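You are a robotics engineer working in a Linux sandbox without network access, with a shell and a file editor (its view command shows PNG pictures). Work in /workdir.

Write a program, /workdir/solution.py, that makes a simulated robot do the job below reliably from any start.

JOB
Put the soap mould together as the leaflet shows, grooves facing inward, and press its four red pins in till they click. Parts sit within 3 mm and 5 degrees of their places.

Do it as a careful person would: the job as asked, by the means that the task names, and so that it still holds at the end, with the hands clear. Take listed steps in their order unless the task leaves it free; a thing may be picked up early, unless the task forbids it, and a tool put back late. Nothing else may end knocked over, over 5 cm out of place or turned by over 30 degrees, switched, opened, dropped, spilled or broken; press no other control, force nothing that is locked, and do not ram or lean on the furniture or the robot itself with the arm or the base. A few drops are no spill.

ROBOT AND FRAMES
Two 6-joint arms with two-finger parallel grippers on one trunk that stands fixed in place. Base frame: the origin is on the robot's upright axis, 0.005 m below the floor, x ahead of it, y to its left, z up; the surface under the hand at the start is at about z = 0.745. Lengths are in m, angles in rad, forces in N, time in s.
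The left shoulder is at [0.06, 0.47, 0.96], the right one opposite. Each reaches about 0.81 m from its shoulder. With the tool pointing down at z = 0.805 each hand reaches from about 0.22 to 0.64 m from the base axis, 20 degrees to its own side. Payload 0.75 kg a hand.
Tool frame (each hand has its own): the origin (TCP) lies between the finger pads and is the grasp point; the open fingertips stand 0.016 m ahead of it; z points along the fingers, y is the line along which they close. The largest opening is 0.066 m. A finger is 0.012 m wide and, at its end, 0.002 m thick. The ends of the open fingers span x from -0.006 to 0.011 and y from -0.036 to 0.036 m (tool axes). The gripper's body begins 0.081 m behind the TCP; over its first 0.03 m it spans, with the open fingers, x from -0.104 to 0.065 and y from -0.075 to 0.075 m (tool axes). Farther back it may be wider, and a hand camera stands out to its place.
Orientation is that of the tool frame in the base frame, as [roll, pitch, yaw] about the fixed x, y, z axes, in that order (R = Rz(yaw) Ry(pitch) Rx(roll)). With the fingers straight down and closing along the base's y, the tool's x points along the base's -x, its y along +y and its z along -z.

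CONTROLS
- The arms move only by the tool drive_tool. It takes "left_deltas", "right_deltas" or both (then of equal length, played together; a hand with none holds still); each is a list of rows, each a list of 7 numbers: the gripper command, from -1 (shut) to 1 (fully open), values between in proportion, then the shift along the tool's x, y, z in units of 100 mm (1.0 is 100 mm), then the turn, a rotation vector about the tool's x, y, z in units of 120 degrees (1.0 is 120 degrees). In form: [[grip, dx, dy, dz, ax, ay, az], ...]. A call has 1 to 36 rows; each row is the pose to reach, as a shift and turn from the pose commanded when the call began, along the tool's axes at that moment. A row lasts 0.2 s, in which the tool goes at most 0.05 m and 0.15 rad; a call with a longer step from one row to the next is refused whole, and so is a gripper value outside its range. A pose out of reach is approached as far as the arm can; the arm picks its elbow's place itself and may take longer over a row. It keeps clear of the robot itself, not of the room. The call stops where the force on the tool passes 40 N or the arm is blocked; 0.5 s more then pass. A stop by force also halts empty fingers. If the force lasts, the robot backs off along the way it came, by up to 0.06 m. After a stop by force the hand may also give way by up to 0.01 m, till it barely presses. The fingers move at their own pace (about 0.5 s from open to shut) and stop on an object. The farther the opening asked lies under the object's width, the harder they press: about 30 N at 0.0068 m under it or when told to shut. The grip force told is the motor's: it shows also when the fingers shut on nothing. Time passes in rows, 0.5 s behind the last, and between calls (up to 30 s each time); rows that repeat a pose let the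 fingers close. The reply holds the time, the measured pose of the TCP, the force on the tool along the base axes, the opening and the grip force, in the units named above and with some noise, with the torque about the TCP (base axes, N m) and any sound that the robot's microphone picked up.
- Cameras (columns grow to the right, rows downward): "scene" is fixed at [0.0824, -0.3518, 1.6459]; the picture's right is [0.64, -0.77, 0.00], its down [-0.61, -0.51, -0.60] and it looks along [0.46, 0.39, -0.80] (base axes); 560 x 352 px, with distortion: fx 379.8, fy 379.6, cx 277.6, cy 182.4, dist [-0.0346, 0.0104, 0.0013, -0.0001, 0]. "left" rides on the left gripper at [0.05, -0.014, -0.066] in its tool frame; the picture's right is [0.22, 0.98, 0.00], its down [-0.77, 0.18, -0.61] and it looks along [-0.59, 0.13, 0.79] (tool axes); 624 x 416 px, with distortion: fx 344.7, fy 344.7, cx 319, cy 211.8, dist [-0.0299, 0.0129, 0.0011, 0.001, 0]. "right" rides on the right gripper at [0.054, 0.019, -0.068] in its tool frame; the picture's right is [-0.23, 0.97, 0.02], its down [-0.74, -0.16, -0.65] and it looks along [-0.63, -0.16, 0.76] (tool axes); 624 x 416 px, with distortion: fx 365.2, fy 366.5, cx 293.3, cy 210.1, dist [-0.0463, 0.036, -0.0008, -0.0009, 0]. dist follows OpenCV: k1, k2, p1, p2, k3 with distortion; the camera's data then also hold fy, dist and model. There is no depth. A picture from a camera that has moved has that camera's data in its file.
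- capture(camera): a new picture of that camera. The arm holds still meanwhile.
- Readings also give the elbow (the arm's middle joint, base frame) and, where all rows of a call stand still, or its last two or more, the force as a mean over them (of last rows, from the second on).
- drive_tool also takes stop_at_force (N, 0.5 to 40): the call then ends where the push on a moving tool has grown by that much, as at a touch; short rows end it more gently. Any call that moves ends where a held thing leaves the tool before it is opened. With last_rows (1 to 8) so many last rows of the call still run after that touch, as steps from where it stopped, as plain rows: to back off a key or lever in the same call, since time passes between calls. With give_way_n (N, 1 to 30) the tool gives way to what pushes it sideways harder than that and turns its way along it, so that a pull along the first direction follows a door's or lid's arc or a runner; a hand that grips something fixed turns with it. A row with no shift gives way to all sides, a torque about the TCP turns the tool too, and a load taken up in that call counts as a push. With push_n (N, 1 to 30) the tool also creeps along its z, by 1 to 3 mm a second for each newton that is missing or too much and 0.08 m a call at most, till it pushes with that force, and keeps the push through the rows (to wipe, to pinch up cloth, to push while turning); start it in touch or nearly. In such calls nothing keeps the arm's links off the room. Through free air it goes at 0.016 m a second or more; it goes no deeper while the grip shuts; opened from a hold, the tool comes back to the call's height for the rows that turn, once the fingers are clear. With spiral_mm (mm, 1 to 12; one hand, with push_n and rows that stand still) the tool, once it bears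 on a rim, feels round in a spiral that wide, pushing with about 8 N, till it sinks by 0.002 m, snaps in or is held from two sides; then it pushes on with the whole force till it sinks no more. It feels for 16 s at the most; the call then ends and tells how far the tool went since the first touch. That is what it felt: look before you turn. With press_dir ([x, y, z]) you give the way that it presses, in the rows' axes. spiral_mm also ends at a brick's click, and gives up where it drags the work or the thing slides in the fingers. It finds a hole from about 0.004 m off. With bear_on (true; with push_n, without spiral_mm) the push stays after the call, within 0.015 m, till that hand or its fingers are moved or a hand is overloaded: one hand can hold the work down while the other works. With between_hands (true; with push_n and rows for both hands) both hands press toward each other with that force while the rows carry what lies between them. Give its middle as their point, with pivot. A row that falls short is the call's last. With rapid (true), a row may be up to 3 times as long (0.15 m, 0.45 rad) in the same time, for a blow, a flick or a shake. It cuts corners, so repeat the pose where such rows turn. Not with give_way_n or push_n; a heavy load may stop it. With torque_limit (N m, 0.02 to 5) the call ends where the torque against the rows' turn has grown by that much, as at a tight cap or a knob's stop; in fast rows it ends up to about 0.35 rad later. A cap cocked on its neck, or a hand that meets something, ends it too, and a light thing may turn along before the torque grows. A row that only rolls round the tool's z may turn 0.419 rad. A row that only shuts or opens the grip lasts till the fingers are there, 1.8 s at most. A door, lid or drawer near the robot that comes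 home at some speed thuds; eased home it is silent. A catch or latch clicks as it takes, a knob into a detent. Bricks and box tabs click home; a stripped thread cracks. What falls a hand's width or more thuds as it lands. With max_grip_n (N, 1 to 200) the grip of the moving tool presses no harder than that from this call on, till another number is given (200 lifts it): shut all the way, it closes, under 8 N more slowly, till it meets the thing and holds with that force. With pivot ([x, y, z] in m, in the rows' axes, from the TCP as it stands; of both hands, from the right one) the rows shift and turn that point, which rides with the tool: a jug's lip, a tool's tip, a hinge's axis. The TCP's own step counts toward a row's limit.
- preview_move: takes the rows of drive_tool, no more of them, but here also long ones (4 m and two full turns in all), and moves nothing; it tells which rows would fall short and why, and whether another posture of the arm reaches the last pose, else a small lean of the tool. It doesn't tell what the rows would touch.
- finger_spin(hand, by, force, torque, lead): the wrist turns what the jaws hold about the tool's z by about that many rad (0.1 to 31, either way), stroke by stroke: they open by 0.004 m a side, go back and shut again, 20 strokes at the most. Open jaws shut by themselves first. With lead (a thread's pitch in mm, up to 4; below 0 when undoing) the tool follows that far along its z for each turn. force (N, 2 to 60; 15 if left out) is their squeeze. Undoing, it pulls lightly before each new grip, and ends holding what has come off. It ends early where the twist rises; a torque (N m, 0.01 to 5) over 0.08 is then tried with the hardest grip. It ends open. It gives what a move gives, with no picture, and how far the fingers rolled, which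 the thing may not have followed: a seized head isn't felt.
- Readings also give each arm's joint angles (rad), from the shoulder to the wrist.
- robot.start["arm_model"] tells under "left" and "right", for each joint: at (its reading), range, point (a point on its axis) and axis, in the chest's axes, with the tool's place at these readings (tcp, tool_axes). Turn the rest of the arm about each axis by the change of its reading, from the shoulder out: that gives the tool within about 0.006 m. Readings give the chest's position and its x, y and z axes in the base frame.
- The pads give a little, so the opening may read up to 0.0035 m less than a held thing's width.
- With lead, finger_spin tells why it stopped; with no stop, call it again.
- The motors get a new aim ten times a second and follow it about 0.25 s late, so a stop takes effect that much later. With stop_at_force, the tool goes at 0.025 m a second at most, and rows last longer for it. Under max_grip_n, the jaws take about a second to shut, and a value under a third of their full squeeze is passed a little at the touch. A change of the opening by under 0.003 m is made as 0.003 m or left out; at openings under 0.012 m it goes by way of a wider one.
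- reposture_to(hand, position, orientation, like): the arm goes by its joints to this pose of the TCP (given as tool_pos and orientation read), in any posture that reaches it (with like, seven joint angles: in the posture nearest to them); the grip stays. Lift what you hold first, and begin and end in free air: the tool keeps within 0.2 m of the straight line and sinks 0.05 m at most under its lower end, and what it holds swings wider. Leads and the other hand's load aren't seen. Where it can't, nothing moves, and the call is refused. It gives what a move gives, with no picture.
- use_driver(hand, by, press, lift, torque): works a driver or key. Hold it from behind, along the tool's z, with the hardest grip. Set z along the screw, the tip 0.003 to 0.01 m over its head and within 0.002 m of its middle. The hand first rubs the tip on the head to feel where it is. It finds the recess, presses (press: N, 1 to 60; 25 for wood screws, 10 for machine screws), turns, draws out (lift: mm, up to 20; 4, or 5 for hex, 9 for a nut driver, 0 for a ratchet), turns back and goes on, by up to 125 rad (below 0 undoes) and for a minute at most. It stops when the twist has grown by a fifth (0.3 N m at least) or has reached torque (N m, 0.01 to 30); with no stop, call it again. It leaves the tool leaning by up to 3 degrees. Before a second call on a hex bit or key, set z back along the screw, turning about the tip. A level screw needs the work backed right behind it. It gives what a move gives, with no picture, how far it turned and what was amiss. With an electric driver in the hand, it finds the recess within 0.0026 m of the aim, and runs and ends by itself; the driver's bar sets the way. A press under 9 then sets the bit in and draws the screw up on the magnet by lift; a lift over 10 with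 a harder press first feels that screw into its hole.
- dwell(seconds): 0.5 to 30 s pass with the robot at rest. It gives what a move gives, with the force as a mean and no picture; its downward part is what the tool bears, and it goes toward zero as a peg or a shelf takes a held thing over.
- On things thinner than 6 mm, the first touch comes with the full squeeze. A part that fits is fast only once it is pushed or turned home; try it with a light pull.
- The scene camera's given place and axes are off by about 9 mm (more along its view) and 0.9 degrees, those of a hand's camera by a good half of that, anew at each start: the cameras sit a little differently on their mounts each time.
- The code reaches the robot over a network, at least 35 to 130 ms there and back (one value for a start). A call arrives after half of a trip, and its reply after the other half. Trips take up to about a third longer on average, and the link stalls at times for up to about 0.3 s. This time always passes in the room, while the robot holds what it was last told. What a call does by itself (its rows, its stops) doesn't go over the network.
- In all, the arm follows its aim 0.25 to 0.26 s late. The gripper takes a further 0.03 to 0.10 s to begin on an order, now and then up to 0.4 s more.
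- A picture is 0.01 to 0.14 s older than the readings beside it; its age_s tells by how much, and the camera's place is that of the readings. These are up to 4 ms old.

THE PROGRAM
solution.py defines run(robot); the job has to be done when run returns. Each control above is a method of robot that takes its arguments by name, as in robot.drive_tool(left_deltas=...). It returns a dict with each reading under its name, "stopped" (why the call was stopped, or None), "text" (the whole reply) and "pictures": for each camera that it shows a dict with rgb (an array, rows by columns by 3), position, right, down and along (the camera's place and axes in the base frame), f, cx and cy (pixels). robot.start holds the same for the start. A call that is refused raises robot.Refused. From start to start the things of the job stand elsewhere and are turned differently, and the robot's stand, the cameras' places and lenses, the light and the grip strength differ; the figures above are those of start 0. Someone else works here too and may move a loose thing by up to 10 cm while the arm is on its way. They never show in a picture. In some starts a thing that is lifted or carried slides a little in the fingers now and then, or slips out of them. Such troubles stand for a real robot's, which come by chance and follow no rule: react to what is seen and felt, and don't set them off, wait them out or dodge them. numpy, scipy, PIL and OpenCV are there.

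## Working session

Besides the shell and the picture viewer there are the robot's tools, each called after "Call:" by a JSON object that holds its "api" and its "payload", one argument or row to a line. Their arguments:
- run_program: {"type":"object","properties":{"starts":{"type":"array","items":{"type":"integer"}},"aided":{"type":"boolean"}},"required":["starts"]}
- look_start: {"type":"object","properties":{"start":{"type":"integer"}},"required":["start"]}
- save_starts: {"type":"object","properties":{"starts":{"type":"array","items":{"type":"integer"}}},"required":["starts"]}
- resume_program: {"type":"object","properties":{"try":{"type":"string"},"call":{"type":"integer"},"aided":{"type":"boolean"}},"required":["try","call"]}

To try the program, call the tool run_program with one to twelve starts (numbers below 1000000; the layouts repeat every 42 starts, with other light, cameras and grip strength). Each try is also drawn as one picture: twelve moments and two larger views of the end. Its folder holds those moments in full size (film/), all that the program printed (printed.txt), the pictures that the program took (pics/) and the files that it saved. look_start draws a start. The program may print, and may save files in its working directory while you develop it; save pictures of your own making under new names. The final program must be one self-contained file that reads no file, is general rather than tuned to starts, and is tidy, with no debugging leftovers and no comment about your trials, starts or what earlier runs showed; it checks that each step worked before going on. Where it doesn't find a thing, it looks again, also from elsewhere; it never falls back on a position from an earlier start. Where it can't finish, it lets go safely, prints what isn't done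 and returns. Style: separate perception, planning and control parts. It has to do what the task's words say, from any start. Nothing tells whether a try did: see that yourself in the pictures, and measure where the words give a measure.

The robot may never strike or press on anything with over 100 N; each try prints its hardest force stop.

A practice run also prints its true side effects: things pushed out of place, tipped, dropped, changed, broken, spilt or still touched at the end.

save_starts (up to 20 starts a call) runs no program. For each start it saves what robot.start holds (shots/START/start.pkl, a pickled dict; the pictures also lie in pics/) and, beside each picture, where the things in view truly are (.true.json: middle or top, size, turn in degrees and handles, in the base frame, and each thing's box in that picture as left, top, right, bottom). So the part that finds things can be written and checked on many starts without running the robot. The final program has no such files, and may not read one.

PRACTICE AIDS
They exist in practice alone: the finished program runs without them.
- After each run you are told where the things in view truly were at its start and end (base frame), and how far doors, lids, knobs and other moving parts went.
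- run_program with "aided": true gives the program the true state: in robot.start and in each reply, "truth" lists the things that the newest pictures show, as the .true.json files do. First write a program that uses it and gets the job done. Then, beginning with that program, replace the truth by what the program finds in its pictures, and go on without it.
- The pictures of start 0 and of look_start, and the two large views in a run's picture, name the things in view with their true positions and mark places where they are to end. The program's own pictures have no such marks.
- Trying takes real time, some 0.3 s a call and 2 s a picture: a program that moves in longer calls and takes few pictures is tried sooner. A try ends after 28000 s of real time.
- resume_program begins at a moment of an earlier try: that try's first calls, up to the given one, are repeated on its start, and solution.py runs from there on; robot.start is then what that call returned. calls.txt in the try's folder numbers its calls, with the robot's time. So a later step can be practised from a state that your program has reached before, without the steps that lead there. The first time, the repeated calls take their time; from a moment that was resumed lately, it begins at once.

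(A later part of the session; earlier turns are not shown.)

```bash
cd /workdir && cat src/j_skills.py
```

```text
# ==================================================================================================
# Control: looking, picking and handing over
# ==================================================================================================

TIP_AND_PALM = np.array([[0, 0, 0.01], [0, 0, -0.05], [0.06, 0, 0.01]])  # marks to steer a hand by


class Skills:
    def __init__(self, driver, bench):
        self.driver, self.bench = driver, bench

    def go(self, arm, posture):
        """Takes an arm to a posture through free air, sending the other one to rest if need be."""
        other = self.bench.other(arm)
        crowded = gap_between(arm.balls(posture, loaded=True), other.balls()) < ELBOW_ROOM
        way = None if crowded and not other.load else plan_transit(self.bench, arm, posture)
        if way is None and not other.load and (away := plan_transit(self.bench, other, other.rest)) is not None:
            self.driver.transit(other, away)
            way = plan_transit(self.bench, arm, posture)
        if way is None:
            raise Setback(f"the {arm.side} arm finds no free way")
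        self.driver.transit(arm, way)

    def look(self, arm, target, distance, earlier=()):
        self.driver.jaws[arm] = FULL_OPENING
        self.go(arm, plan_look(self.bench, arm, target, distance, earlier))
        return self.driver.capture(arm)

    def reach(self, arm, goal, tolerance):
        """Takes the open hand straight to a pose, to within a tolerance across its fingers."""
        tolerances = np.array([[2, 1, 2], [9, 4, 9], [9, 3, 9]]) * tolerance
        if not self.driver.glide(arm, goal, stop_at_force=20) or self.driver.push[arm] > 5:
            raise Setback(f"the {arm.side} hand met something")
        self.driver.settle(arm, goal, TIP_AND_PALM, tolerances, tries=3)

    def rise(self, arm, height=HOVER):
        self.driver.glide(arm, shift(z=height) @ arm.tool())

    def grip(self, arm, part, width):
        self.driver.set_jaws(arm, 0, rows=4)
        note(" grip", arm.opening / MM, width / MM, self.driver.reading[f"{arm.side}_gripper_force"])  #DBG
        if not max(width - 0.0055, EMPTY_OPENING) < arm.opening < width + 0.003:
            self.driver.set_jaws(arm, max(width, arm.opening) + 0.012)
            raise Setback(f"the {arm.side} hand missed the {part.kind}")
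        arm.load, arm.hold = part, inverse(arm.tool()) @ part.pose

    def release(self, arm, room):
        arm.load = None
        self.driver.set_jaws(arm, min(arm.opening + room, FULL_OPENING), rows=3)
        self.driver.hem_in(arm, False)

    def pick(self, arm, part, grasp):
        driver, bench = self.driver, self.bench
        variant = pick_variants(part)[0][pick_costs(bench, arm, part, grasp[None]).argmin()]
        overview = self.look(arm, part.middle, 0.15 + 0.3 * part.size[0])
        if not track_part([overview], bench, part):
            raise Setback(f"the {part.kind} is not where it was")
        self.go(arm, arm.solve(shift(z=HOVER) @ part.pose @ variant @ grasp.poses))
        close_up = driver.capture(arm)
        if not track_part([overview, close_up], bench, part) or belied([close_up], bench, [part]):
            raise Setback(f"the {part.kind} has been moved")
        goal = part.pose @ variant @ grasp.poses
        driver.jaws[arm] = pick_openings(bench, part, goal[None], grasp.widths[None])[0][0]
        goal = shift(z=max(bench.table - lowest_tip(goal, driver.jaws[arm]) - 0.5 * MM, 0)) @ goal
        self.reach(arm, shift(z=0.03) @ goal, 1.2 * MM)
        self.reach(arm, goal, 0.8 * MM)
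        self.grip(arm, part, grasp.widths)
        arm.hold = arm.hold @ variant
        self.rise(arm, HOVER + 0.01)

    def hand_over(self, giver, grasp):
        driver, bench = self.driver, self.bench
        taker, part = bench.other(giver), giver.load
        driver.jaws[taker] = FULL_OPENING
        self.go(giver, giver.solve(plan_meeting(bench, giver, grasp) @ inverse(giver.hold)))
        self.go(taker, plan_watch(bench, taker, [giver.joints]))
        views = [driver.capture(taker), driver.capture(giver)]
        find_load(views, bench, giver, carried=True)
        self.go(taker, taker.solve(part.pose @ grasp.poses @ shift(z=-HOVER)))
        views.append(driver.capture(taker))
        found = find_load(views, bench, giver)
        keep("hold", views, part, bench.parts)  #DBG
        if not found:
            raise Setback(f"the {part.kind} cannot be made out in the {giver.side} hand")
        goal = part.pose @ grasp.poses
        driver.jaws[taker] = grasp.widths + 0.014
        try:
            self.reach(taker, goal @ shift(z=-0.03), 2 * MM)
            self.reach(taker, goal, 0.8 * MM)
            self.grip(taker, part, grasp.widths)
            self.release(giver, 0.018)
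        finally:
            idle = giver if taker.load else taker
            driver.glide(idle, plan_retreat(bench, idle), LOADED_PACE)

    def put_down(self, arm, goal):
        driver, part = self.driver, arm.load
        self.go(arm, arm.solve(shift(z=HOVER + 0.02) @ goal))
        for height in (0.02, *np.arange(0.012, -0.011, -0.003)):
            if not driver.glide(arm, shift(z=height) @ goal) or driver.push[arm] > 3:
                break
        self.release(arm, 0.02)
        part.pose = goal @ arm.hold
        self.rise(arm)

    def press_home(self, pin):
        """Bears down on a pin with the shut fingertips, harder and harder till it clicks."""
        driver, bench = self.driver, self.bench
        arm, goal = plan_press(bench, pin)
        edge, watcher = apply(inverse(goal), pin.top), bench.other(arm)
        driver.jaws[arm], driver.jaws[watcher] = 0, FULL_OPENING
        self.go(arm, arm.solve(shift(z=HOVER) @ goal))
        self.go(watcher, plan_watch(bench, watcher, [arm.joints, arm.solve(goal)], pin))
        self.inspect(pin)
        goal = shift(*pin.top - apply(goal, edge)) @ goal
        self.reach(arm, shift(z=0.006) @ goal, 0.7 * MM)
        driver.hem_in(arm)
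        clicks, force, home = driver.clicks, 2, pin.top[2] - bench.misses(pin)[0, 2]
        point = apply(arm.tool(), edge)
        while driver.clicks == clicks and force < 36 and point[2] > home - 0.004:
            ran = driver.press(arm, point, np.r_[pin.top[:2], point[2] - 0.002], force)
            before, point = point, apply(arm.tool(), edge)
            note(" press", force, driver.push[arm], (point - np.r_[pin.top[:2], home]) / MM, np.array(driver.reading[f"{arm.side}_ft_force"]))  #DBG
            sunk = before[2] - point[2]
            force = max(force + 3 * (sunk < 0.0015) - 3 * (sunk > 0.004), 2) if ran else np.inf
        pin.checked = driver.clicks > clicks or abs(point[2] - home) < 0.002
        pin.pose = bench.seat_pose("pin", pin.seat) @ shift(z=0 if pin.checked else max(point[2] - home, 0))
        driver.press(arm, point, point + [0, 0, 0.006], -3)
        self.rise(arm)

    def inspect(self, part):
        """Measures where a part that has been let go in the mould has come to rest."""
        bench = self.bench
        views = [self.driver.capture(arm) for arm in bench.arms]
        found = find_set_pin(views, bench, part) if part.kind == "pin" else follow(views, bench, [part], 0.004)
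        result = track_mould(views, bench)
        note("PLACED", part.kind, part.seat, found, result.quality(part), bench.misses(part) / MM)  #DBG
        keep("placed", views, part, bench.parts)  #DBG
        part.checked = part.kind != "pin"

    def draw_base(self, arm, tool, hook, distance):
        """Hooks the shut fingers behind the liner and draws the base toward the robot."""
        driver, base = self.driver, self.bench.base
        way, fingers = -base.pose[:3, 1], finger_points(0, np.linspace(FINGERTIP, 0, 17)).reshape(-1, 3)
        low = apply(inverse(base.pose) @ tool, fingers) - hook
        slack = low[low[:, 2] < LINER[2] * MM, 1].min()
        driver.jaws[arm] = 0
        self.go(arm, arm.solve(shift(z=HOVER) @ tool))
        self.reach(arm, shift(z=0.01) @ tool, 1.5 * MM)
        driver.glide(arm, shift(z=-0.004) @ tool)
        for aim in np.arange(0.004, slack + distance + 0.04, 0.004):
            ran = driver.drag(arm, shift(*aim * way) @ shift(z=-0.008) @ tool)
            moved = arm.tool()[:3, 3] - tool[:3, 3]
            note(" drag", aim / MM, moved @ base.pose[:3, :3] / MM, np.array(driver.reading[f"{arm.side}_ft_force"]))  #DBG
            if not ran or moved @ way > slack + distance - 0.003:
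                break
        base.pose = drawn(base, hook, moved @ way - slack)
        self.rise(arm)


# ==================================================================================================
# Control: setting a part into its seat while the other hand's camera watches
# ==================================================================================================

OVER, UNDER = 0.0025, 0.003  # how far over a gate a part is lined up, and how far under it is then sent
STEP_DOWN = 0.005  # so little that a part which is caught bears only a few newtons


class Fitting:
    """One hand's work of setting its load into a seat."""

    def __init__(self, skills, arm, index):
        self.skills, self.driver, self.bench = skills, skills.driver, skills.bench
        self.arm, self.part, self.index = arm, arm.load, index
        self.gate = GATES[self.part.kind][0]  # the next one
        self.aside = np.zeros(2)  # how far off its place the part is aimed, along the seat's axes
        self.variant = self.choose_variant()

    def choose_variant(self):
        costs = place_costs(self.bench, self.arm, self.part, self.index, grasp_of(self.arm), 0.03)
        if not np.isfinite(costs.min()):
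            raise Setback(f"the {self.part.kind} has slid too far in the fingers")
        return seat_variants(self.part)[0][costs.argmin()]

    @property
    def level(self):
        return self.gate[0] * MM * self.part.scale

    def goal(self, height):
        """Where the part should be at a height over its seat."""
        berth = self.bench.berth(self.part.kind, self.index, self.gate)
        return berth @ shift(*self.aside, height) @ self.variant

    def heights(self):
        """How far the part's leading points are over their places."""
        marks = self.part.marks[:-1]
        return (apply(self.part.pose, marks) - apply(self.goal(0), marks))[:, 2]

    def is_through(self):
        return self.heights().max() < self.level - 0.0012

    def watch(self, carried=False):
        views = [self.driver.capture(arm) for arm in self.bench.arms]
        found = find_load(views, self.bench, self.arm, carried)
        keep("watch", views, self.part, self.bench.parts)  #DBG
        if not found:
            raise Setback(f"the {self.part.kind} cannot be made out in the {self.arm.side} hand")
        track_mould(views, self.bench, self.arm)
        note(" AT", self.level / MM, (apply(self.part.pose, self.part.marks) - apply(self.goal(0), self.part.marks)) @ (self.goal(0) @ inverse(self.variant))[:3, :3] / MM, "push", self.driver.push[self.arm])  #DBG
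        keep("watch", views, self.part, self.bench.parts)  #DBG

    def move_to(self, height):
        self.driver.glide(self.arm, self.goal(height) @ inverse(self.arm.hold))
        self.watch()

    def approach(self):
        arm, watcher = self.arm, self.bench.other(self.arm)
        heights = self.level + OVER, 0, HOVER + 0.015
        postures = [arm.solve(self.goal(height) @ inverse(arm.hold)) for height in heights]
        self.skills.go(arm, postures[-1])
        self.driver.jaws[watcher] = FULL_OPENING
        self.skills.go(watcher, plan_watch(self.bench, watcher, postures))
        self.watch(carried=True)
        self.variant = self.choose_variant()
        self.move_to(self.level + 0.012)
        self.steer(self.heights().mean(), 3, slack=1.5)

    def tolerances(self, leeway):
        return np.array([[0.55, 0.45, leeway]] * (len(self.part.marks) - 1) + [[2, 1.2, 9]]) * MM

    def steer(self, height, tries, leeway=1.6, slack=1.0):
        """Trims the part to its place at a height, give or take a leeway (in mm) up and down."""
        tolerances = slack * self.tolerances(leeway)
        return self.driver.settle(self.arm, self.goal(height), self.part.marks, tolerances, self.arm.hold, tries)

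    def lower(self, height):
        """Steers the part down by pure shifts, as far as it goes freely."""
        marks, top = self.part.marks, self.heights().mean()
        steps = np.linspace(top, height, int(np.ceil(max(top - height, 0) / STEP_DOWN)) + 1)[1:]
        for aim in [*steps, *height - np.array([0.5, 1, 2]) * MM]:
            if self.heights().mean() < height + 1 * MM:
                break
            points, goal = apply(self.part.pose, marks), self.goal(aim)
            weights = goal[:3, :3].T / self.tolerances(1.2)[..., None]
            self.driver.trim(self.arm, points, apply(goal, marks) - points, weights, may_turn=False)
            if self.heights().mean() > aim + 1.5 * MM and self.driver.push[self.arm] > 2:
                break

    def line_up(self, height, leeway=1.6, slack=1.0):
        self.lower(height)
        for attempt in range(4):
            self.watch()
            if attempt == 3 or self.steer(height, 0, leeway, slack * (1 + 0.2 * attempt)):
                break
            self.steer(height, 5, leeway, slack)

    def feel(self, proper, actual):
        """Slides the part, which bears lightly on a rim, toward the opening at one of its crossings."""
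        seat = self.bench.seat_pose(self.part.kind, self.index) @ shift(z=self.level) @ self.variant
        mark = apply(inverse(seat), proper)
        way = unit((actual - apply(self.part.pose, mark)) * [1, 1, 0])
        for _ in range(8):
            note("  feel", (actual - apply(self.part.pose, mark)) / MM, self.driver.push[self.arm])  #DBG
            if self.is_through() or (actual - apply(self.part.pose, mark)) @ way < -0.2 * MM:
                break
            self.driver.shift_by(self.arm, 1.2 * MM * way)
        self.watch()

    def pass_gate(self):
        first, at_liner = self.gate == GATES[self.part.kind][0], self.gate[1] == "base"
        for attempt in range(10):
            if at_liner:
                self.aside = np.array([0, -0.7 - (0.3 if first else 0.6) * attempt]) * MM
            else:
                self.aside = 0.15 * MM * attempt * np.array([np.cos(2.4 * attempt), np.sin(2.4 * attempt)])
            self.driver.hem_in(self.arm, not first)
            self.line_up(self.level + OVER, slack=2 if at_liner and not first else 1)
            self.driver.hem_in(self.arm)
            self.lower(self.level - UNDER)
            self.watch()
            for crossing in self.bench.crossings(self.part.kind, self.index, self.gate)[::1 - attempt % 2 * 2]:
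                if not self.is_through():
                    note("CAUGHT", self.part.kind, self.index, self.gate, self.heights() / MM)  #DBG
                    checkpoint(self.skills.job, "caught")  #DBG
                    self.feel(*crossing)
            if self.is_through():
                note("THROUGH", self.part.kind, self.index, self.gate, "attempt", attempt)  #DBG
                self.aside = np.zeros(2)
                return
            self.move_to(self.level + 0.008)
        raise Setback(f"the {self.part.kind} does not go in")

    def set_down(self):
        if self.part.kind == "pin":
            return self.lower(0.012)
        self.line_up(1.0 * MM, leeway=1.0, slack=1 if "long" in self.part.kind else 2.5)
        if self.heights().min() > 0.004:
            raise Setback(f"the {self.part.kind} does not go down")
        self.lower(self.heights().mean() - self.heights().min())

    def perform(self):
        part, skills = self.part, self.skills
        self.approach()
        checkpoint(self.skills.job, "over")  #DBG
        for self.gate in GATES[part.kind]:
            self.pass_gate()
        self.set_down()
        skills.release(self.arm, 0.026 if part.kind == "long wall" else 0.014)
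        part.pose, part.seat = part.pose @ inverse(self.variant), self.index
        skills.rise(self.arm)
        self.driver.set_jaws(self.arm, FULL_OPENING, rows=1)
        skills.inspect(part)
```

```bash
cd /workdir && cat src/k_job.py
```

```text
# ==================================================================================================
# The job
# ==================================================================================================

NOMINAL_TABLE = 0.745
MOST_STEPS = 120
SURVEYS = (((0.28, 0.02), (0.34, 0.24), (0.56, 0.22), (0.47, 0.35), (0.6, 0.44), (0.38, 0.46)),
           ((0.36, 0.08), (0.22, 0.16), (0.26, 0.38), (0.5, 0.56), (0.7, 0.5), (0.68, 0.3), (0.45, 0.2)))


class Job:
    def __init__(self, robot):
        self.driver = Driver(robot)
        self.bench = Bench(self.driver.arms, NOMINAL_TABLE)
        self.skills = Skills(self.driver, self.bench)
        self.skills.job = self  #DBG
        self.router, self.upset = None, False

    def locate_base(self):
        bench, views = self.bench, [self.driver.capture()]
        for arm in bench.arms:
            self.skills.go(arm, arm.rest)
        base = find_base(views + [self.driver.capture()], bench.table)
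        for x, y in ((0.46, 0.06), (0.46, -0.06), (0.46, 0.2), (0.46, -0.2), (0.36, 0.01)):
            if base is None:
                arm = bench.arms[y < 0]
                base = find_base([self.skills.look(arm, np.array([x, y, bench.table]), 0.42)], bench.table)
                self.skills.go(arm, arm.rest)
        if base is None:
            raise Setback("the mould's base is not to be seen")
        bench.base = base

    def calibrate_arms(self):
        bench, views = self.bench, []
        for arm in bench.arms:
            for posture in plan_calibration(bench, arm, 11):
                self.skills.go(arm, posture)
                views.append(self.driver.capture(arm))
            self.skills.go(arm, arm.rest)
        self.cal = calibrate(bench.arms, bench.base, views)
        bench.table = bench.base.pose[2, 3]
        bench.parts = [bench.base, find_leaflet(self.cal + [self.driver.capture()], bench)]

    def relocate_mould(self):
        bench, views = self.bench, []
        for distance, arm in itertools.product((0.36, 0.44), bench.arms):
            if not arm.load:
                views.append(self.skills.look(arm, bench.base.middle, distance, views))
                if len(views) > 1 and find_mould(views, bench):
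                    return views
        raise Setback("the mould is not to be found")

    def take_stock(self, views):
        """Looks over the table for the loose things, and again from elsewhere if any are lacking."""
        bench = self.bench
        for targets in SURVEYS:
            for arm, sign in zip(bench.arms, (1, -1)):
                for target in np.c_[np.multiply(targets, [1, sign]), [bench.table] * len(targets)]:
                    if bench.outline is None or bench.inset(target) > 0:
                        views.append(self.skills.look(arm, target, 0.35))
                self.skills.go(arm, arm.rest)
            self.survey = views  #DBG
            bench.outline = find_outline(views, bench.table)
            bench.fence = find_fence(bench.outline)
            find_stock(views, bench)
            sure = all(part.quality > GOOD for part in bench.loose)
            if sure and not any(lacking(bench, kind) for kind in (*SEATS, "block")):
                break

    def draw_base_near(self):
        home = self.bench.base.pose
        for _ in range(3):
            plan = plan_draw(self.bench, home)
            if plan is None:
                break
            self.skills.draw_base(*plan)
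            self.relocate_mould()

    def open_seats(self):
        taken = [(part.kind, part.seat) for part in self.bench.parts if part.checked]
        return [(kind, k) for kind, seats in SEATS.items() for k in range(len(seats)) if (kind, k) not in taken]

    def advance(self):
        """Takes the next step toward filling one of the seats whose turn it is."""
        bench, skills, seats = self.bench, self.skills, self.open_seats()
        for part in bench.mould[1:]:
            if not part.checked:
                return skills.press_home(part)
        kind = seats[0][0]
        if not self.router or self.router.sample.kind != kind:
            self.router = Router(bench, kind)
        step = self.router.next_step([index for each, index in seats if each == kind])
        note("ROUTE", harness.rdesc(step))  #DBG
        if step.action == "pick":
            skills.pick(step.arm, step.part, step.target)
        elif step.action == "hand over":
            skills.hand_over(step.arm, step.target)
        elif step.action == "put down":
            skills.put_down(step.arm, step.target)
        else:
            Fitting(skills, step.arm, step.target).perform()

    def work(self):
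        if self.bench.outline is None:
            self.locate_base()
            self.calibrate_arms()
            self.take_stock([])
            checkpoint(self, "survey")  #DBG
        self.cal = self.survey = None
        self.driver.drift = getattr(self.driver, "drift", {}); self.bench.fence = find_fence(self.bench.outline); self.router = None  #DBG
        if len(self.bench.loose) == len(self.bench.parts) - 2:
            self.draw_base_near()
        for _ in range(MOST_STEPS):
            if not self.open_seats() or self.bench.setbacks > 2:
                break
            try:
                if self.bench.setbacks and self.upset:
                    self.recover()
                self.upset, before = False, len(self.open_seats())
                self.advance()
                self.bench.setbacks *= len(self.open_seats()) >= before
                checkpoint(self, f"step{14 - len(self.open_seats())}")  #DBG
            except Setback as setback:
                print("Setback:", setback)
                note("SETBACK", setback)  #DBG
                self.upset = True
                self.bench.setbacks += 1
                checkpoint(self, "setback")  #DBG

    def recover(self):
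        """Gets the hands clear after a setback, and looks at things anew."""
        bench, skills = self.bench, self.skills
        for arm in bench.arms:
            if arm.load and arm.opening < EMPTY_OPENING:
                bench.parts.remove(arm.load)
                arm.load = None
        for arm in bench.arms:
            if bench.clearance(*arm.balls(loaded=True)) < ELBOW_ROOM:
                skills.rise(arm)
        views = self.relocate_mould()
        if not any(arm.load for arm in bench.arms):
            self.take_stock(views)


def run(robot):
    Job(robot).work()
```

```bash
cd /workdir && cat src/h_routes.py
```

```text
# ==================================================================================================
# Planning: grasps, and the route of a part from the table to its seat
# ==================================================================================================

HOVER = 0.06  # how far over a grasp or a seat the straight moves begin
HAND_OVER_COST, PUT_DOWN_COST = 4.0, 4.5
LEANS = np.array([0, 4, 7, 10, 13]) * DEG  # a long wall let go at such a lean settles upright
FINGER_LEVELS = np.array([16, 12, 8, 4, 0, -5, -10, -16, -23, -32, -42, -52]) * MM


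@dataclass
class Grasps:
    """Ways to hold a part: the TCP's poses in the part's frame, the widths gripped, and costs."""
    poses: np.ndarray
    widths: np.ndarray
    costs: np.ndarray

    def __getitem__(self, index):
        return Grasps(self.poses[index], self.widths[index], self.costs[index])


def bar_grasps(part):
    """Grasps over any long edge or face of a wall or divider, tilted along its length."""
    size_x, size_y, size_z = part.size
    places, tilts = span(size_x / 2 - 0.032, 0.014), np.array([-41, -35, -27, -15, 0, 15, 27, 35, 41])
    across = grid(places, tilts, (0, 180), [0], (0.021, 0.014), [size_y], [size_z])
    below = grid(span(0.04, 0.04), (-50, -25, 0, 25, 50), (0, 180), [180], [0.015], [size_y], [size_z])
    flat = grid(span(0.04, 0.04), (-20, 0, 20), (0, 180), (-90, 90), [min(size_y, 0.011)], [size_z], [size_y])
    place, tilt, flip, roll, depth, width, height = np.vstack([across, below, flat]).T
    poses = (shift(place, 0, size_z / 2) @ turn("x", roll * DEG) @ shift(z=height / 2 - depth)
             @ turn("y", np.pi + tilt * DEG) @ turn("z", flip * DEG) @ shift(z=-FINGERTIP))
    lever = 0.055 if "wall" in part.kind else 0.06
    return Grasps(poses, width, (place / lever) ** 2 + (tilt / 50) ** 2 + 0.7 * (depth < 0.02))


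def pin_grasps(part):
    """Grasps on the head, which serve to set the pin, and on the shaft, which serve to pass it on."""
    heights = np.array([PIN_LENGTH - HEAD_LENGTH / 2, 32, 22]) * MM * part.scale
    height, tilt, flip, roll = grid(heights, (0, 25, 40, 48, 54, 60, 72, 85, 100, 115, 130), (0, 180),
                                    (0, 90, 180, 270)).T
    head = height == heights[0]
    poses = (shift(z=height) @ turn("z", roll * DEG) @ turn("y", np.pi + tilt * DEG) @ turn("z", flip * DEG)
             @ shift(z=np.where(head, 0.005, 0.0035) - FINGERTIP))
    return Grasps(poses, 2 * np.where(head, HEAD_RADIUS, PIN_RADIUS) * MM * part.scale, 1.0 * ~head)


def grasps_of(part):
    return pin_grasps(part) if part.kind == "pin" else bar_grasps(part)


def grasp_of(arm):
    """The grasp by which an arm holds its load."""
    return Grasps(inverse(arm.hold)[None], np.array([arm.opening + 0.002]), np.zeros(1))


def shortage(value, enough, least):
    """A cost that grows to 1 as a value falls from enough to the least that will do."""
    return np.where(value < least, np.inf, (np.maximum(enough - value, 0) / (enough - least)) ** 2)


def reach_costs(arm, tools, margin):
    """Costs of the postures for these tool poses and for hovering over them."""
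    costs = [shortage(joint_margin(arm.solve(shift(z=z) @ tools)), 0.35, margin) for z in (0, HOVER + 0.03)]
    return 1.5 * np.maximum(*costs)


def body_costs(bench, arm, tools, least, ignore=()):
    centres, radii = arm.balls(arm.solve(tools))
    body = slice(2 * len(FINGER_BALLS), None)
    return shortage(bench.clearance(centres[:, body], radii[body], ignore), 0.022, least)


def lowest_tip(tools, openings):
    """The height of the lowest corner of the fingertips."""
    _, half_width, _, thickness = FINGER[0]
    up = tools[..., 2, :]
    return (up[..., 3] + FINGERTIP * up[..., 2] - half_width * np.abs(up[..., 0])
            - (openings / 2 + thickness) * np.abs(up[..., 1]))


def finger_room(bench, tools, openings, ignore, levels=FINGER_LEVELS):
    """How far the fingers stay from the things near them as they come straight down to these poses."""
    points = finger_points(0, levels).reshape(-1, 3)
    outward = np.outer(np.repeat([0.5, -0.5], len(points) // 2), [0, 1, 0])
    points = apply(tools, points + openings[:, None, None] * outward)
    points = np.concatenate([points + [0, 0, z] for z in (0, 0.008, 0.02, 0.035)], 1)
    return bench.clearance(points, 0, ignore, table=False)


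def pick_variants(part):
    """The poses, from where a part rests, into which the closing fingers may tip it; and their costs."""
    if part.kind == "pin":
        leans = np.array([0, -15, 15, -28, 28, -40, 40]) * DEG
        return turn("z", np.arctan2(part.pose[2, 1], part.pose[2, 0]) + leans), 4 * np.abs(leans)
    leans = np.array([0, -8, 8, -15, 15, -22, 22] if "wall" in part.kind else [0]) * DEG
    pivot = shift(z=part.size[2] / 2) @ shift(*0.008 * part.pose[2, :3])
    return pivot @ turn("x", leans) @ inverse(pivot), 2 * (leans != 0) + (leans / (8 * DEG)) ** 2


def pick_openings(bench, part, tools, widths):
    """For each grasp, the opening that best clears the part and its neighbours, and a cost."""
    margins, costs = np.array([0.007, 0.005, 0.0035, 0.0025]), []
    widths = widths + 0.012 * np.abs(tools[:, 2, 1]) * (part.kind != "pin")
    for margin in margins:
        tips = finger_room(bench, tools, widths + 2 * margin, [part], FINGER_LEVELS[:1])
        flanks = finger_room(bench, tools, widths + 2 * margin, [part])
        costs.append(3 * shortage(margin, 0.007, 0.002) + 4 * shortage(tips, 0.006, 0)
                     + 6 * shortage(flanks, 0.004, -0.001 if part.kind == "pin" else -0.009))
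    return widths + 2 * margins[np.argmin(costs, 0)], np.min(costs, 0)


def pick_costs(bench, arm, part, grasps):
    """Costs (variants x grasps) of picking a part up; a variant is tried only where it may be better."""
    variants, extras = pick_variants(part)
    table = np.full((len(variants), len(grasps.poses)), np.inf)
    for k, (variant, extra) in enumerate(zip(variants, extras)):
        tools = part.pose @ variant @ grasps.poses
        costs = extra + reach_costs(arm, tools, 0.1) + shortage(-np.abs(tools[:, 2, 1]), -0.1, -0.75)
        costs += 3 * shortage(lowest_tip(tools, grasps.widths + 0.008) - bench.table, 0.001, -0.0045)
        if (left := costs < table.min(0)).any():
            costs[left] += body_costs(bench, arm, tools[left], 0.005)
        if (left := costs < table.min(0)).any():
            table[k, left] = costs[left] + pick_openings(bench, part, tools[left], grasps.widths[left])[1]
    return table


def seat_variants(part):
    """The poses, from its seat, in which a part may be let go; and their costs."""
    if part.kind == "long wall":
        edge = shift(y=part.size[1] / 2)
        off_liner = shift(y=-(0.1 + LINER[2] * np.tan(LEANS)) * MM)
        return off_liner @ edge @ turn("x", -LEANS) @ inverse(edge), (LEANS > 0) + (LEANS / (8 * DEG)) ** 2
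    steps = {"short wall": 1, "pin": 24}.get(part.kind, 2)
    return turn("z", np.arange(steps) * 2 * np.pi / steps), np.zeros(steps)


def place_costs(bench, arm, part, index, grasps, margin=0.1):
    """Costs (variants x grasps) of setting a part into a seat."""
    variants, extra = seat_variants(part)
    proud = shift(z=0.006 * (part.kind == "pin"))
    tools = ((proud @ bench.seat_pose(part.kind, index) @ variants)[:, None] @ grasps.poses).reshape(-1, 4, 4)
    costs = np.where(tools[:, 2, 2] < -0.35, np.repeat(extra, len(grasps.poses)) + 1 + tools[:, 2, 2], np.inf)
    if (left := np.isfinite(costs)).any():
        costs[left] += reach_costs(arm, tools[left], margin)
    if (left := np.isfinite(costs)).any():
        costs[left] += body_costs(bench, arm, tools[left], 0.06 * margin)
    if (left := np.isfinite(costs)).any():
        openings = np.tile(grasps.widths, len(variants))[left] + 0.012
        costs[left] += shortage(finger_room(bench, tools[left], openings, [part]), 0.008, 0.035 * margin)
    return costs.reshape(len(variants), -1)


def plan_press(bench, pin):
    """The arm, and its pose, with the edge of its shut fingertips on a pin's head."""
    azimuth, tilt, flip = grid(np.arange(0, 360, 15), np.arange(8, 62, 4), (0, 180)).T * DEG
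    tools = (shift(*pin.top) @ turn("z", azimuth) @ turn("y", np.pi - tilt)
             @ shift(-FINGER[0, 1], 0, -FINGERTIP) @ turn("z", flip))
    home = shift(z=-bench.misses(pin)[0, 2]) @ tools
    costs = np.array([reach_costs(arm, tools, 0.08) + body_costs(bench, arm, home, 0.004, [pin])
                      + 2 * tilt ** 2 + bench.whim(len(tools)) for arm in bench.arms])
    if not np.isfinite(costs.min()):
        raise Setback("no hand reaches the pin's head")
    hand, k = np.unravel_index(costs.argmin(), costs.shape)
    return bench.arms[hand], tools[k]


def meeting_poses(bench, part):
    """Poses between the arms at which a part may change hands."""
    angles = grid(np.arange(0, 360, 30), (-90, -45, 0, 45, 90), np.arange(0, 360, 45)) * DEG
    angles = angles[(np.abs(angles[:, 1]) < 1) | (angles[:, 2] == 0)]
    attitudes = turn("z", angles[:, 0]) @ turn("y", angles[:, 1]) @ turn("x", angles[:, 2])
    places = shift(*grid([0.38], (-0.07, 0.07), [bench.table + 0.17]).T)
    return (places[:, None] @ attitudes @ shift(z=-part.size[2] / 2)).reshape(-1, 4, 4)


def meeting_costs(bench, arm, grasps, poses):
    """Costs (grasps x poses) of holding a part at meeting poses, and of drawing back from them."""
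    tools = poses @ grasps.poses[:, None]
    costs = np.where(tools[..., 2, 2] < 0.15, 1 + tools[..., 2, 2], np.inf)
    for back in (0, HOVER):
        left = np.isfinite(costs)
        costs[left] += shortage(joint_margin(arm.solve(tools[left] @ shift(z=-back))), 0.5, 0.2)
    hand, left = arm.hand_balls(0.04), np.isfinite(costs)
    lowest = (apply(tools[left], hand[:, :3])[..., 2] - hand[:, 3]).min(1)
    costs[left] += shortage(lowest - bench.table, 0.12, 0.06)
    return costs


def hand_over_costs(bench, part, giver, given, taken):
    """Costs (given x taken grasps) of passing a part to the other hand."""
    poses, hands, ease = meeting_poses(bench, part), [], []
    for arm, grasps in ((giver, given), (bench.other(giver), taken)):
        balls = np.array([arm.hand_balls(width + 0.014) for width in grasps.widths])
        hands.append((apply(grasps.poses, balls[..., :3]), balls[0, :, 3]))
        ease.append(meeting_costs(bench, arm, grasps, poses))
    gaps = np.array([gap_between((centres, hands[0][1]), hands[1]) for centres in hands[0][0]])
    best = np.array([(row + ease[1]).min(1) for row in ease[0]])
    return HAND_OVER_COST + 2 * shortage(gaps, 0.03, 0.008) + 0.3 * best


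def plan_meeting(bench, giver, grasp):
    """The pose at which the giver is to hold its load out for the other hand to take it by a grasp."""
    taker, poses = bench.other(giver), meeting_poses(bench, giver.load)
    held = grasp_of(giver)
    costs = meeting_costs(bench, giver, held, poses)[0] + meeting_costs(bench, taker, grasp[None], poses)[0]
    giving, taking = giver.solve(poses @ held.poses), taker.solve(poses @ grasp.poses)
    costs += 0.15 * (travel(giver.joints, giving) + travel(taker.joints, taking)) + 0.5 * (1 - poses[:, 2, 2])
    for k in np.argsort(costs)[:np.isfinite(costs).sum()]:
        balls = giver.balls(giving[k]), taker.balls(taking[k], grasp.widths + 0.014)
        free = min(bench.clearance(*giver.balls(giving[k], loaded=True)), bench.clearance(*balls[1]))
        if gap_between(*balls) > 0.004 and free > ELBOW_ROOM:
            return poses[k]
    raise Setback("the hands find no place to meet")


def resting_places(bench, part):
    """Poses in which a part may be put down on a free part of the table, and their costs."""
    x, y, yaw = grid(np.arange(0.26, 0.68, 0.05), np.arange(-0.42, 0.6, 0.06), np.arange(0, 360, 30)).T
    poses, balls = shift(x, y, bench.table) @ turn("z", yaw * DEG), part.balls()
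    if part.kind == "pin":
        poses = poses @ shift(z=PIN_RADIUS * MM) @ turn("y", np.pi / 2 - PIN_SLOPE)
    gaps = bench.clearance(apply(poses, balls[:, :3]), balls[:, 3], table=False)
    insets = np.array([min(map(bench.inset, marks)) for marks in apply(poses, part.marks)])
    costs = 3 * shortage(gaps, 0.08, 0.025) + 3 * shortage(insets, 0.1, 0.04) + bench.whim(len(poses))
    best = np.argsort(costs)[:400]
    return poses[best], costs[best] + PUT_DOWN_COST


def table_costs(bench, arm, tools, widths):
    """Costs of holding a part by these tool poses while it rests on a free part of the table."""
    costs = 3 * shortage(lowest_tip(tools, widths + 0.008) - bench.table, 0.001, -0.003)
    costs += shortage(-tools[..., 2, 2], 0.7, 0.4)
    left = np.isfinite(costs)
    costs[left] += reach_costs(arm, tools[left], 0.1)
    return costs


def plan_put_down(bench, arm, poses, costs):
    """The cost and the tool's pose for putting its load down at the best of some resting places."""
    part, rolls = arm.load, np.arange(0, 360, 15 if arm.load.kind == "pin" else 90) * DEG
    if part.kind == "pin":
        variants, extra = turn("z", rolls), 0
    else:
        heights = np.abs(turn("x", rolls)[:, 2, :3]) @ part.size / 2
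        variants = shift(z=heights) @ turn("x", rolls) @ shift(z=-heights[0])
        extra = 30 * (rolls != 0) + 60 * ("divider" in part.kind)
    tools = poses[:, None] @ variants @ inverse(arm.hold)
    costs = costs[:, None] + extra + table_costs(bench, arm, tools, arm.opening)
    if (left := np.isfinite(costs)).any():
        costs[left] += body_costs(bench, arm, tools[left], 0.005)
    return costs.min(), tools.reshape(-1, 4, 4)[costs.argmin()]


@dataclass
class Step:
    """The next thing to do with a part, and the cost of its whole route to a seat."""
    cost: float
    target: object  # a grasp, a pose of the tool or the index of a seat
    action: str
    arm: Arm
    part: Part


class Router:
    """Plans by which hands, grasps and halts on the table the parts of one kind go to their seats."""

    def __init__(self, bench, kind):
        self.bench, self.sample = bench, Part(kind, np.eye(4), bench.base.scale)
        grasps, (left, right) = grasps_of(self.sample), bench.arms
        self.grasps = {arm: grasps[arm.clears(self.sample, grasps.poses)] for arm in bench.arms}
        passes = hand_over_costs(bench, self.sample, left, self.grasps[left], self.grasps[right])
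        self.passes = {left: passes, right: passes.T}

    def onward(self, index, places, handling):
        """The costs of going on to a seat: from each hand's grasps, and from each resting place."""
        bench, held, own = self.bench, {}, {}
        for arm, grasps in self.grasps.items():
            own[arm] = grasps.costs + 2 * bench.whim(len(grasps.costs))
            held[arm] = own[arm] + place_costs(bench, arm, self.sample, index, grasps).min(0)
        for arm in bench.arms * 3:
            resting = places + np.min([(handling[each] + held[each]).min(1) for each in bench.arms], 0)
            passed = (self.passes[arm] + held[bench.other(arm)]).min(1)
            halted = np.inf if "divider" in self.sample.kind else (handling[arm] + resting[:, None]).min(0)
            held[arm] = np.minimum(held[arm], own[arm] + np.minimum(passed, halted))
        return held, resting

    def steps_in_hand(self, arm, index, held, poses, resting):
        bench, part, other = self.bench, arm.load, self.bench.other(arm)
        passed = hand_over_costs(bench, part, arm, grasp_of(arm), self.grasps[other])[0] + held[other]
        fitted = place_costs(bench, arm, part, index, grasp_of(arm), 0.03).min()
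        return [Step(fitted, index, "fit", arm, part),
                Step(passed.min(), self.grasps[other][passed.argmin()], "hand over", arm, part),
                Step(*plan_put_down(bench, arm, poses, resting), "put down", arm, part)]

    def next_step(self, seats):
        """Shares the parts out among the open seats, and gives the step to begin with."""
        bench, kind, table = self.bench, self.sample.kind, []
        poses, places = resting_places(bench, self.sample)
        handling = {arm: table_costs(bench, arm, poses[:, None] @ grasps.poses, grasps.widths)
                    for arm, grasps in self.grasps.items()}
        onward = [self.onward(index, places, handling) for index in seats]
        for arm in [arm for arm in bench.arms if arm.load]:
            table.append([self.steps_in_hand(arm, index, held, poses, resting)
                          for index, (held, resting) in zip(seats, onward)])
        for part in [part for part in bench.loose if part.kind == kind]:
            picks = {arm: pick_costs(bench, arm, part, grasps).min(0) for arm, grasps in self.grasps.items()}
            totals = [{arm: picks[arm] + held[arm] for arm in picks} for held, _ in onward]
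            table.append([[Step(costs.min(), self.grasps[arm][costs.argmin()], "pick", arm, part)
                           for arm, costs in total.items()] for total in totals])
        table = [[min(steps, key=lambda step: step.cost) for steps in row] for row in table]
        costs = np.reshape([[min(step.cost, 999) for step in row] for row in table], (-1, len(seats)))
        note(" costs", costs)  #DBG
        ranked = [(table[j][k].action == "pick", k * ("long" in kind), costs[j, k], j, k)
                  for j, k in zip(*linear_sum_assignment(costs)) if costs[j, k] < 999]
        if not ranked or min(ranked)[0] and any(arm.load for arm in bench.arms):
            raise Setback(f"there is no way to put in a {kind}")
        *_, j, k = min(ranked)
        return table[j][k]


# ==================================================================================================
# Planning: drawing the base a few centimetres nearer where its far side is hard to reach
# ==================================================================================================

DRAW_COST = 3.0
DRAW_LIMIT = 0.04  # how far the base's middle may end from where it stood
FRICTION_RADIUS = 0.15  # the distance from the base's middle at which the table's friction acts


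def far_side_cost(bench):
    wall = Part("long wall", np.eye(4), bench.base.scale)
    grasps = grasps_of(wall)
    usable = [(arm, grasps[arm.clears(wall, grasps.poses)]) for arm in bench.arms]
    return min((place_costs(bench, arm, wall, 0, own) + own.costs).min() for arm, own in usable)


def drawn(base, hook, distance):
    """The base's pose after a point on it has been drawn some way toward the robot."""
    lever = np.array([-hook[1], hook[0]]) / FRICTION_RADIUS
    slide = np.linalg.solve(np.eye(2) + np.outer(lever, lever), [0, -distance])
    return base.pose @ shift(*slide) @ turn("z", lever @ slide / FRICTION_RADIUS)


def plan_hook(bench, arm, hook):
    """The tool's pose, and its cost, with the shut fingertips on the board just behind the liner."""
    azimuth, tilt, roll = grid(np.arange(-90, 91, 15), np.arange(15, 60, 5), np.arange(0, 360, 15)).T * DEG
    tools = turn("z", azimuth) @ turn("y", np.pi - tilt) @ turn("z", roll) @ shift(z=-FINGERTIP)
    tools = shift(*apply(bench.base.pose, hook + [0, 0.014, 0])) @ shift(z=-lowest_tip(tools, 0)) @ tools
    costs = reach_costs(arm, tools, 0.1) + body_costs(bench, arm, tools, 0.008)
    costs += 8 * (tools[:, :3, 2] @ bench.base.pose[:3, 1]) ** 2
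    return tools[costs.argmin()], costs.min()


def plan_draw(bench, home):
    """The arm, its pose, the point on the liner's far edge and the distance to draw it; or None."""
    base, pose = bench.base, bench.base.pose
    best, least = None, far_side_cost(bench)
    gaps = np.array([part.gap_to(base) for part in bench.loose])
    note("far side", least)  #DBG
    for along in span(0.09, 0.03) if least > DRAW_COST else ():
        hook = np.array([along, LINER[1] / 2 * MM, BOARD[2] * MM]) * base.scale
        tool, strain, arm = min(((*plan_hook(bench, arm, hook), arm) for arm in bench.arms), key=lambda plan: plan[1])
        for distance in np.arange(0.012, 0.06, 0.007):
            base.pose = drawn(base, hook, distance)
            stray = offset(base.pose, home)
            if length(stray[:2]) < DRAW_LIMIT and abs(stray[5]) < 20 * DEG:
                crowding = np.minimum(gaps, 0.012) - [part.gap_to(base) for part in bench.loose]
                cost = DRAW_COST + 0.2 * strain + far_side_cost(bench) + (crowding.max(initial=0) / 0.008) ** 2
                if cost < least:
                    best, least = (arm, tool, hook, distance), cost
            base.pose = pose
    note("draw", least, *((best[0].side, best[1][:3, 2], best[2] / MM, best[3] / MM) if best else ()))  #DBG
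    return best
```

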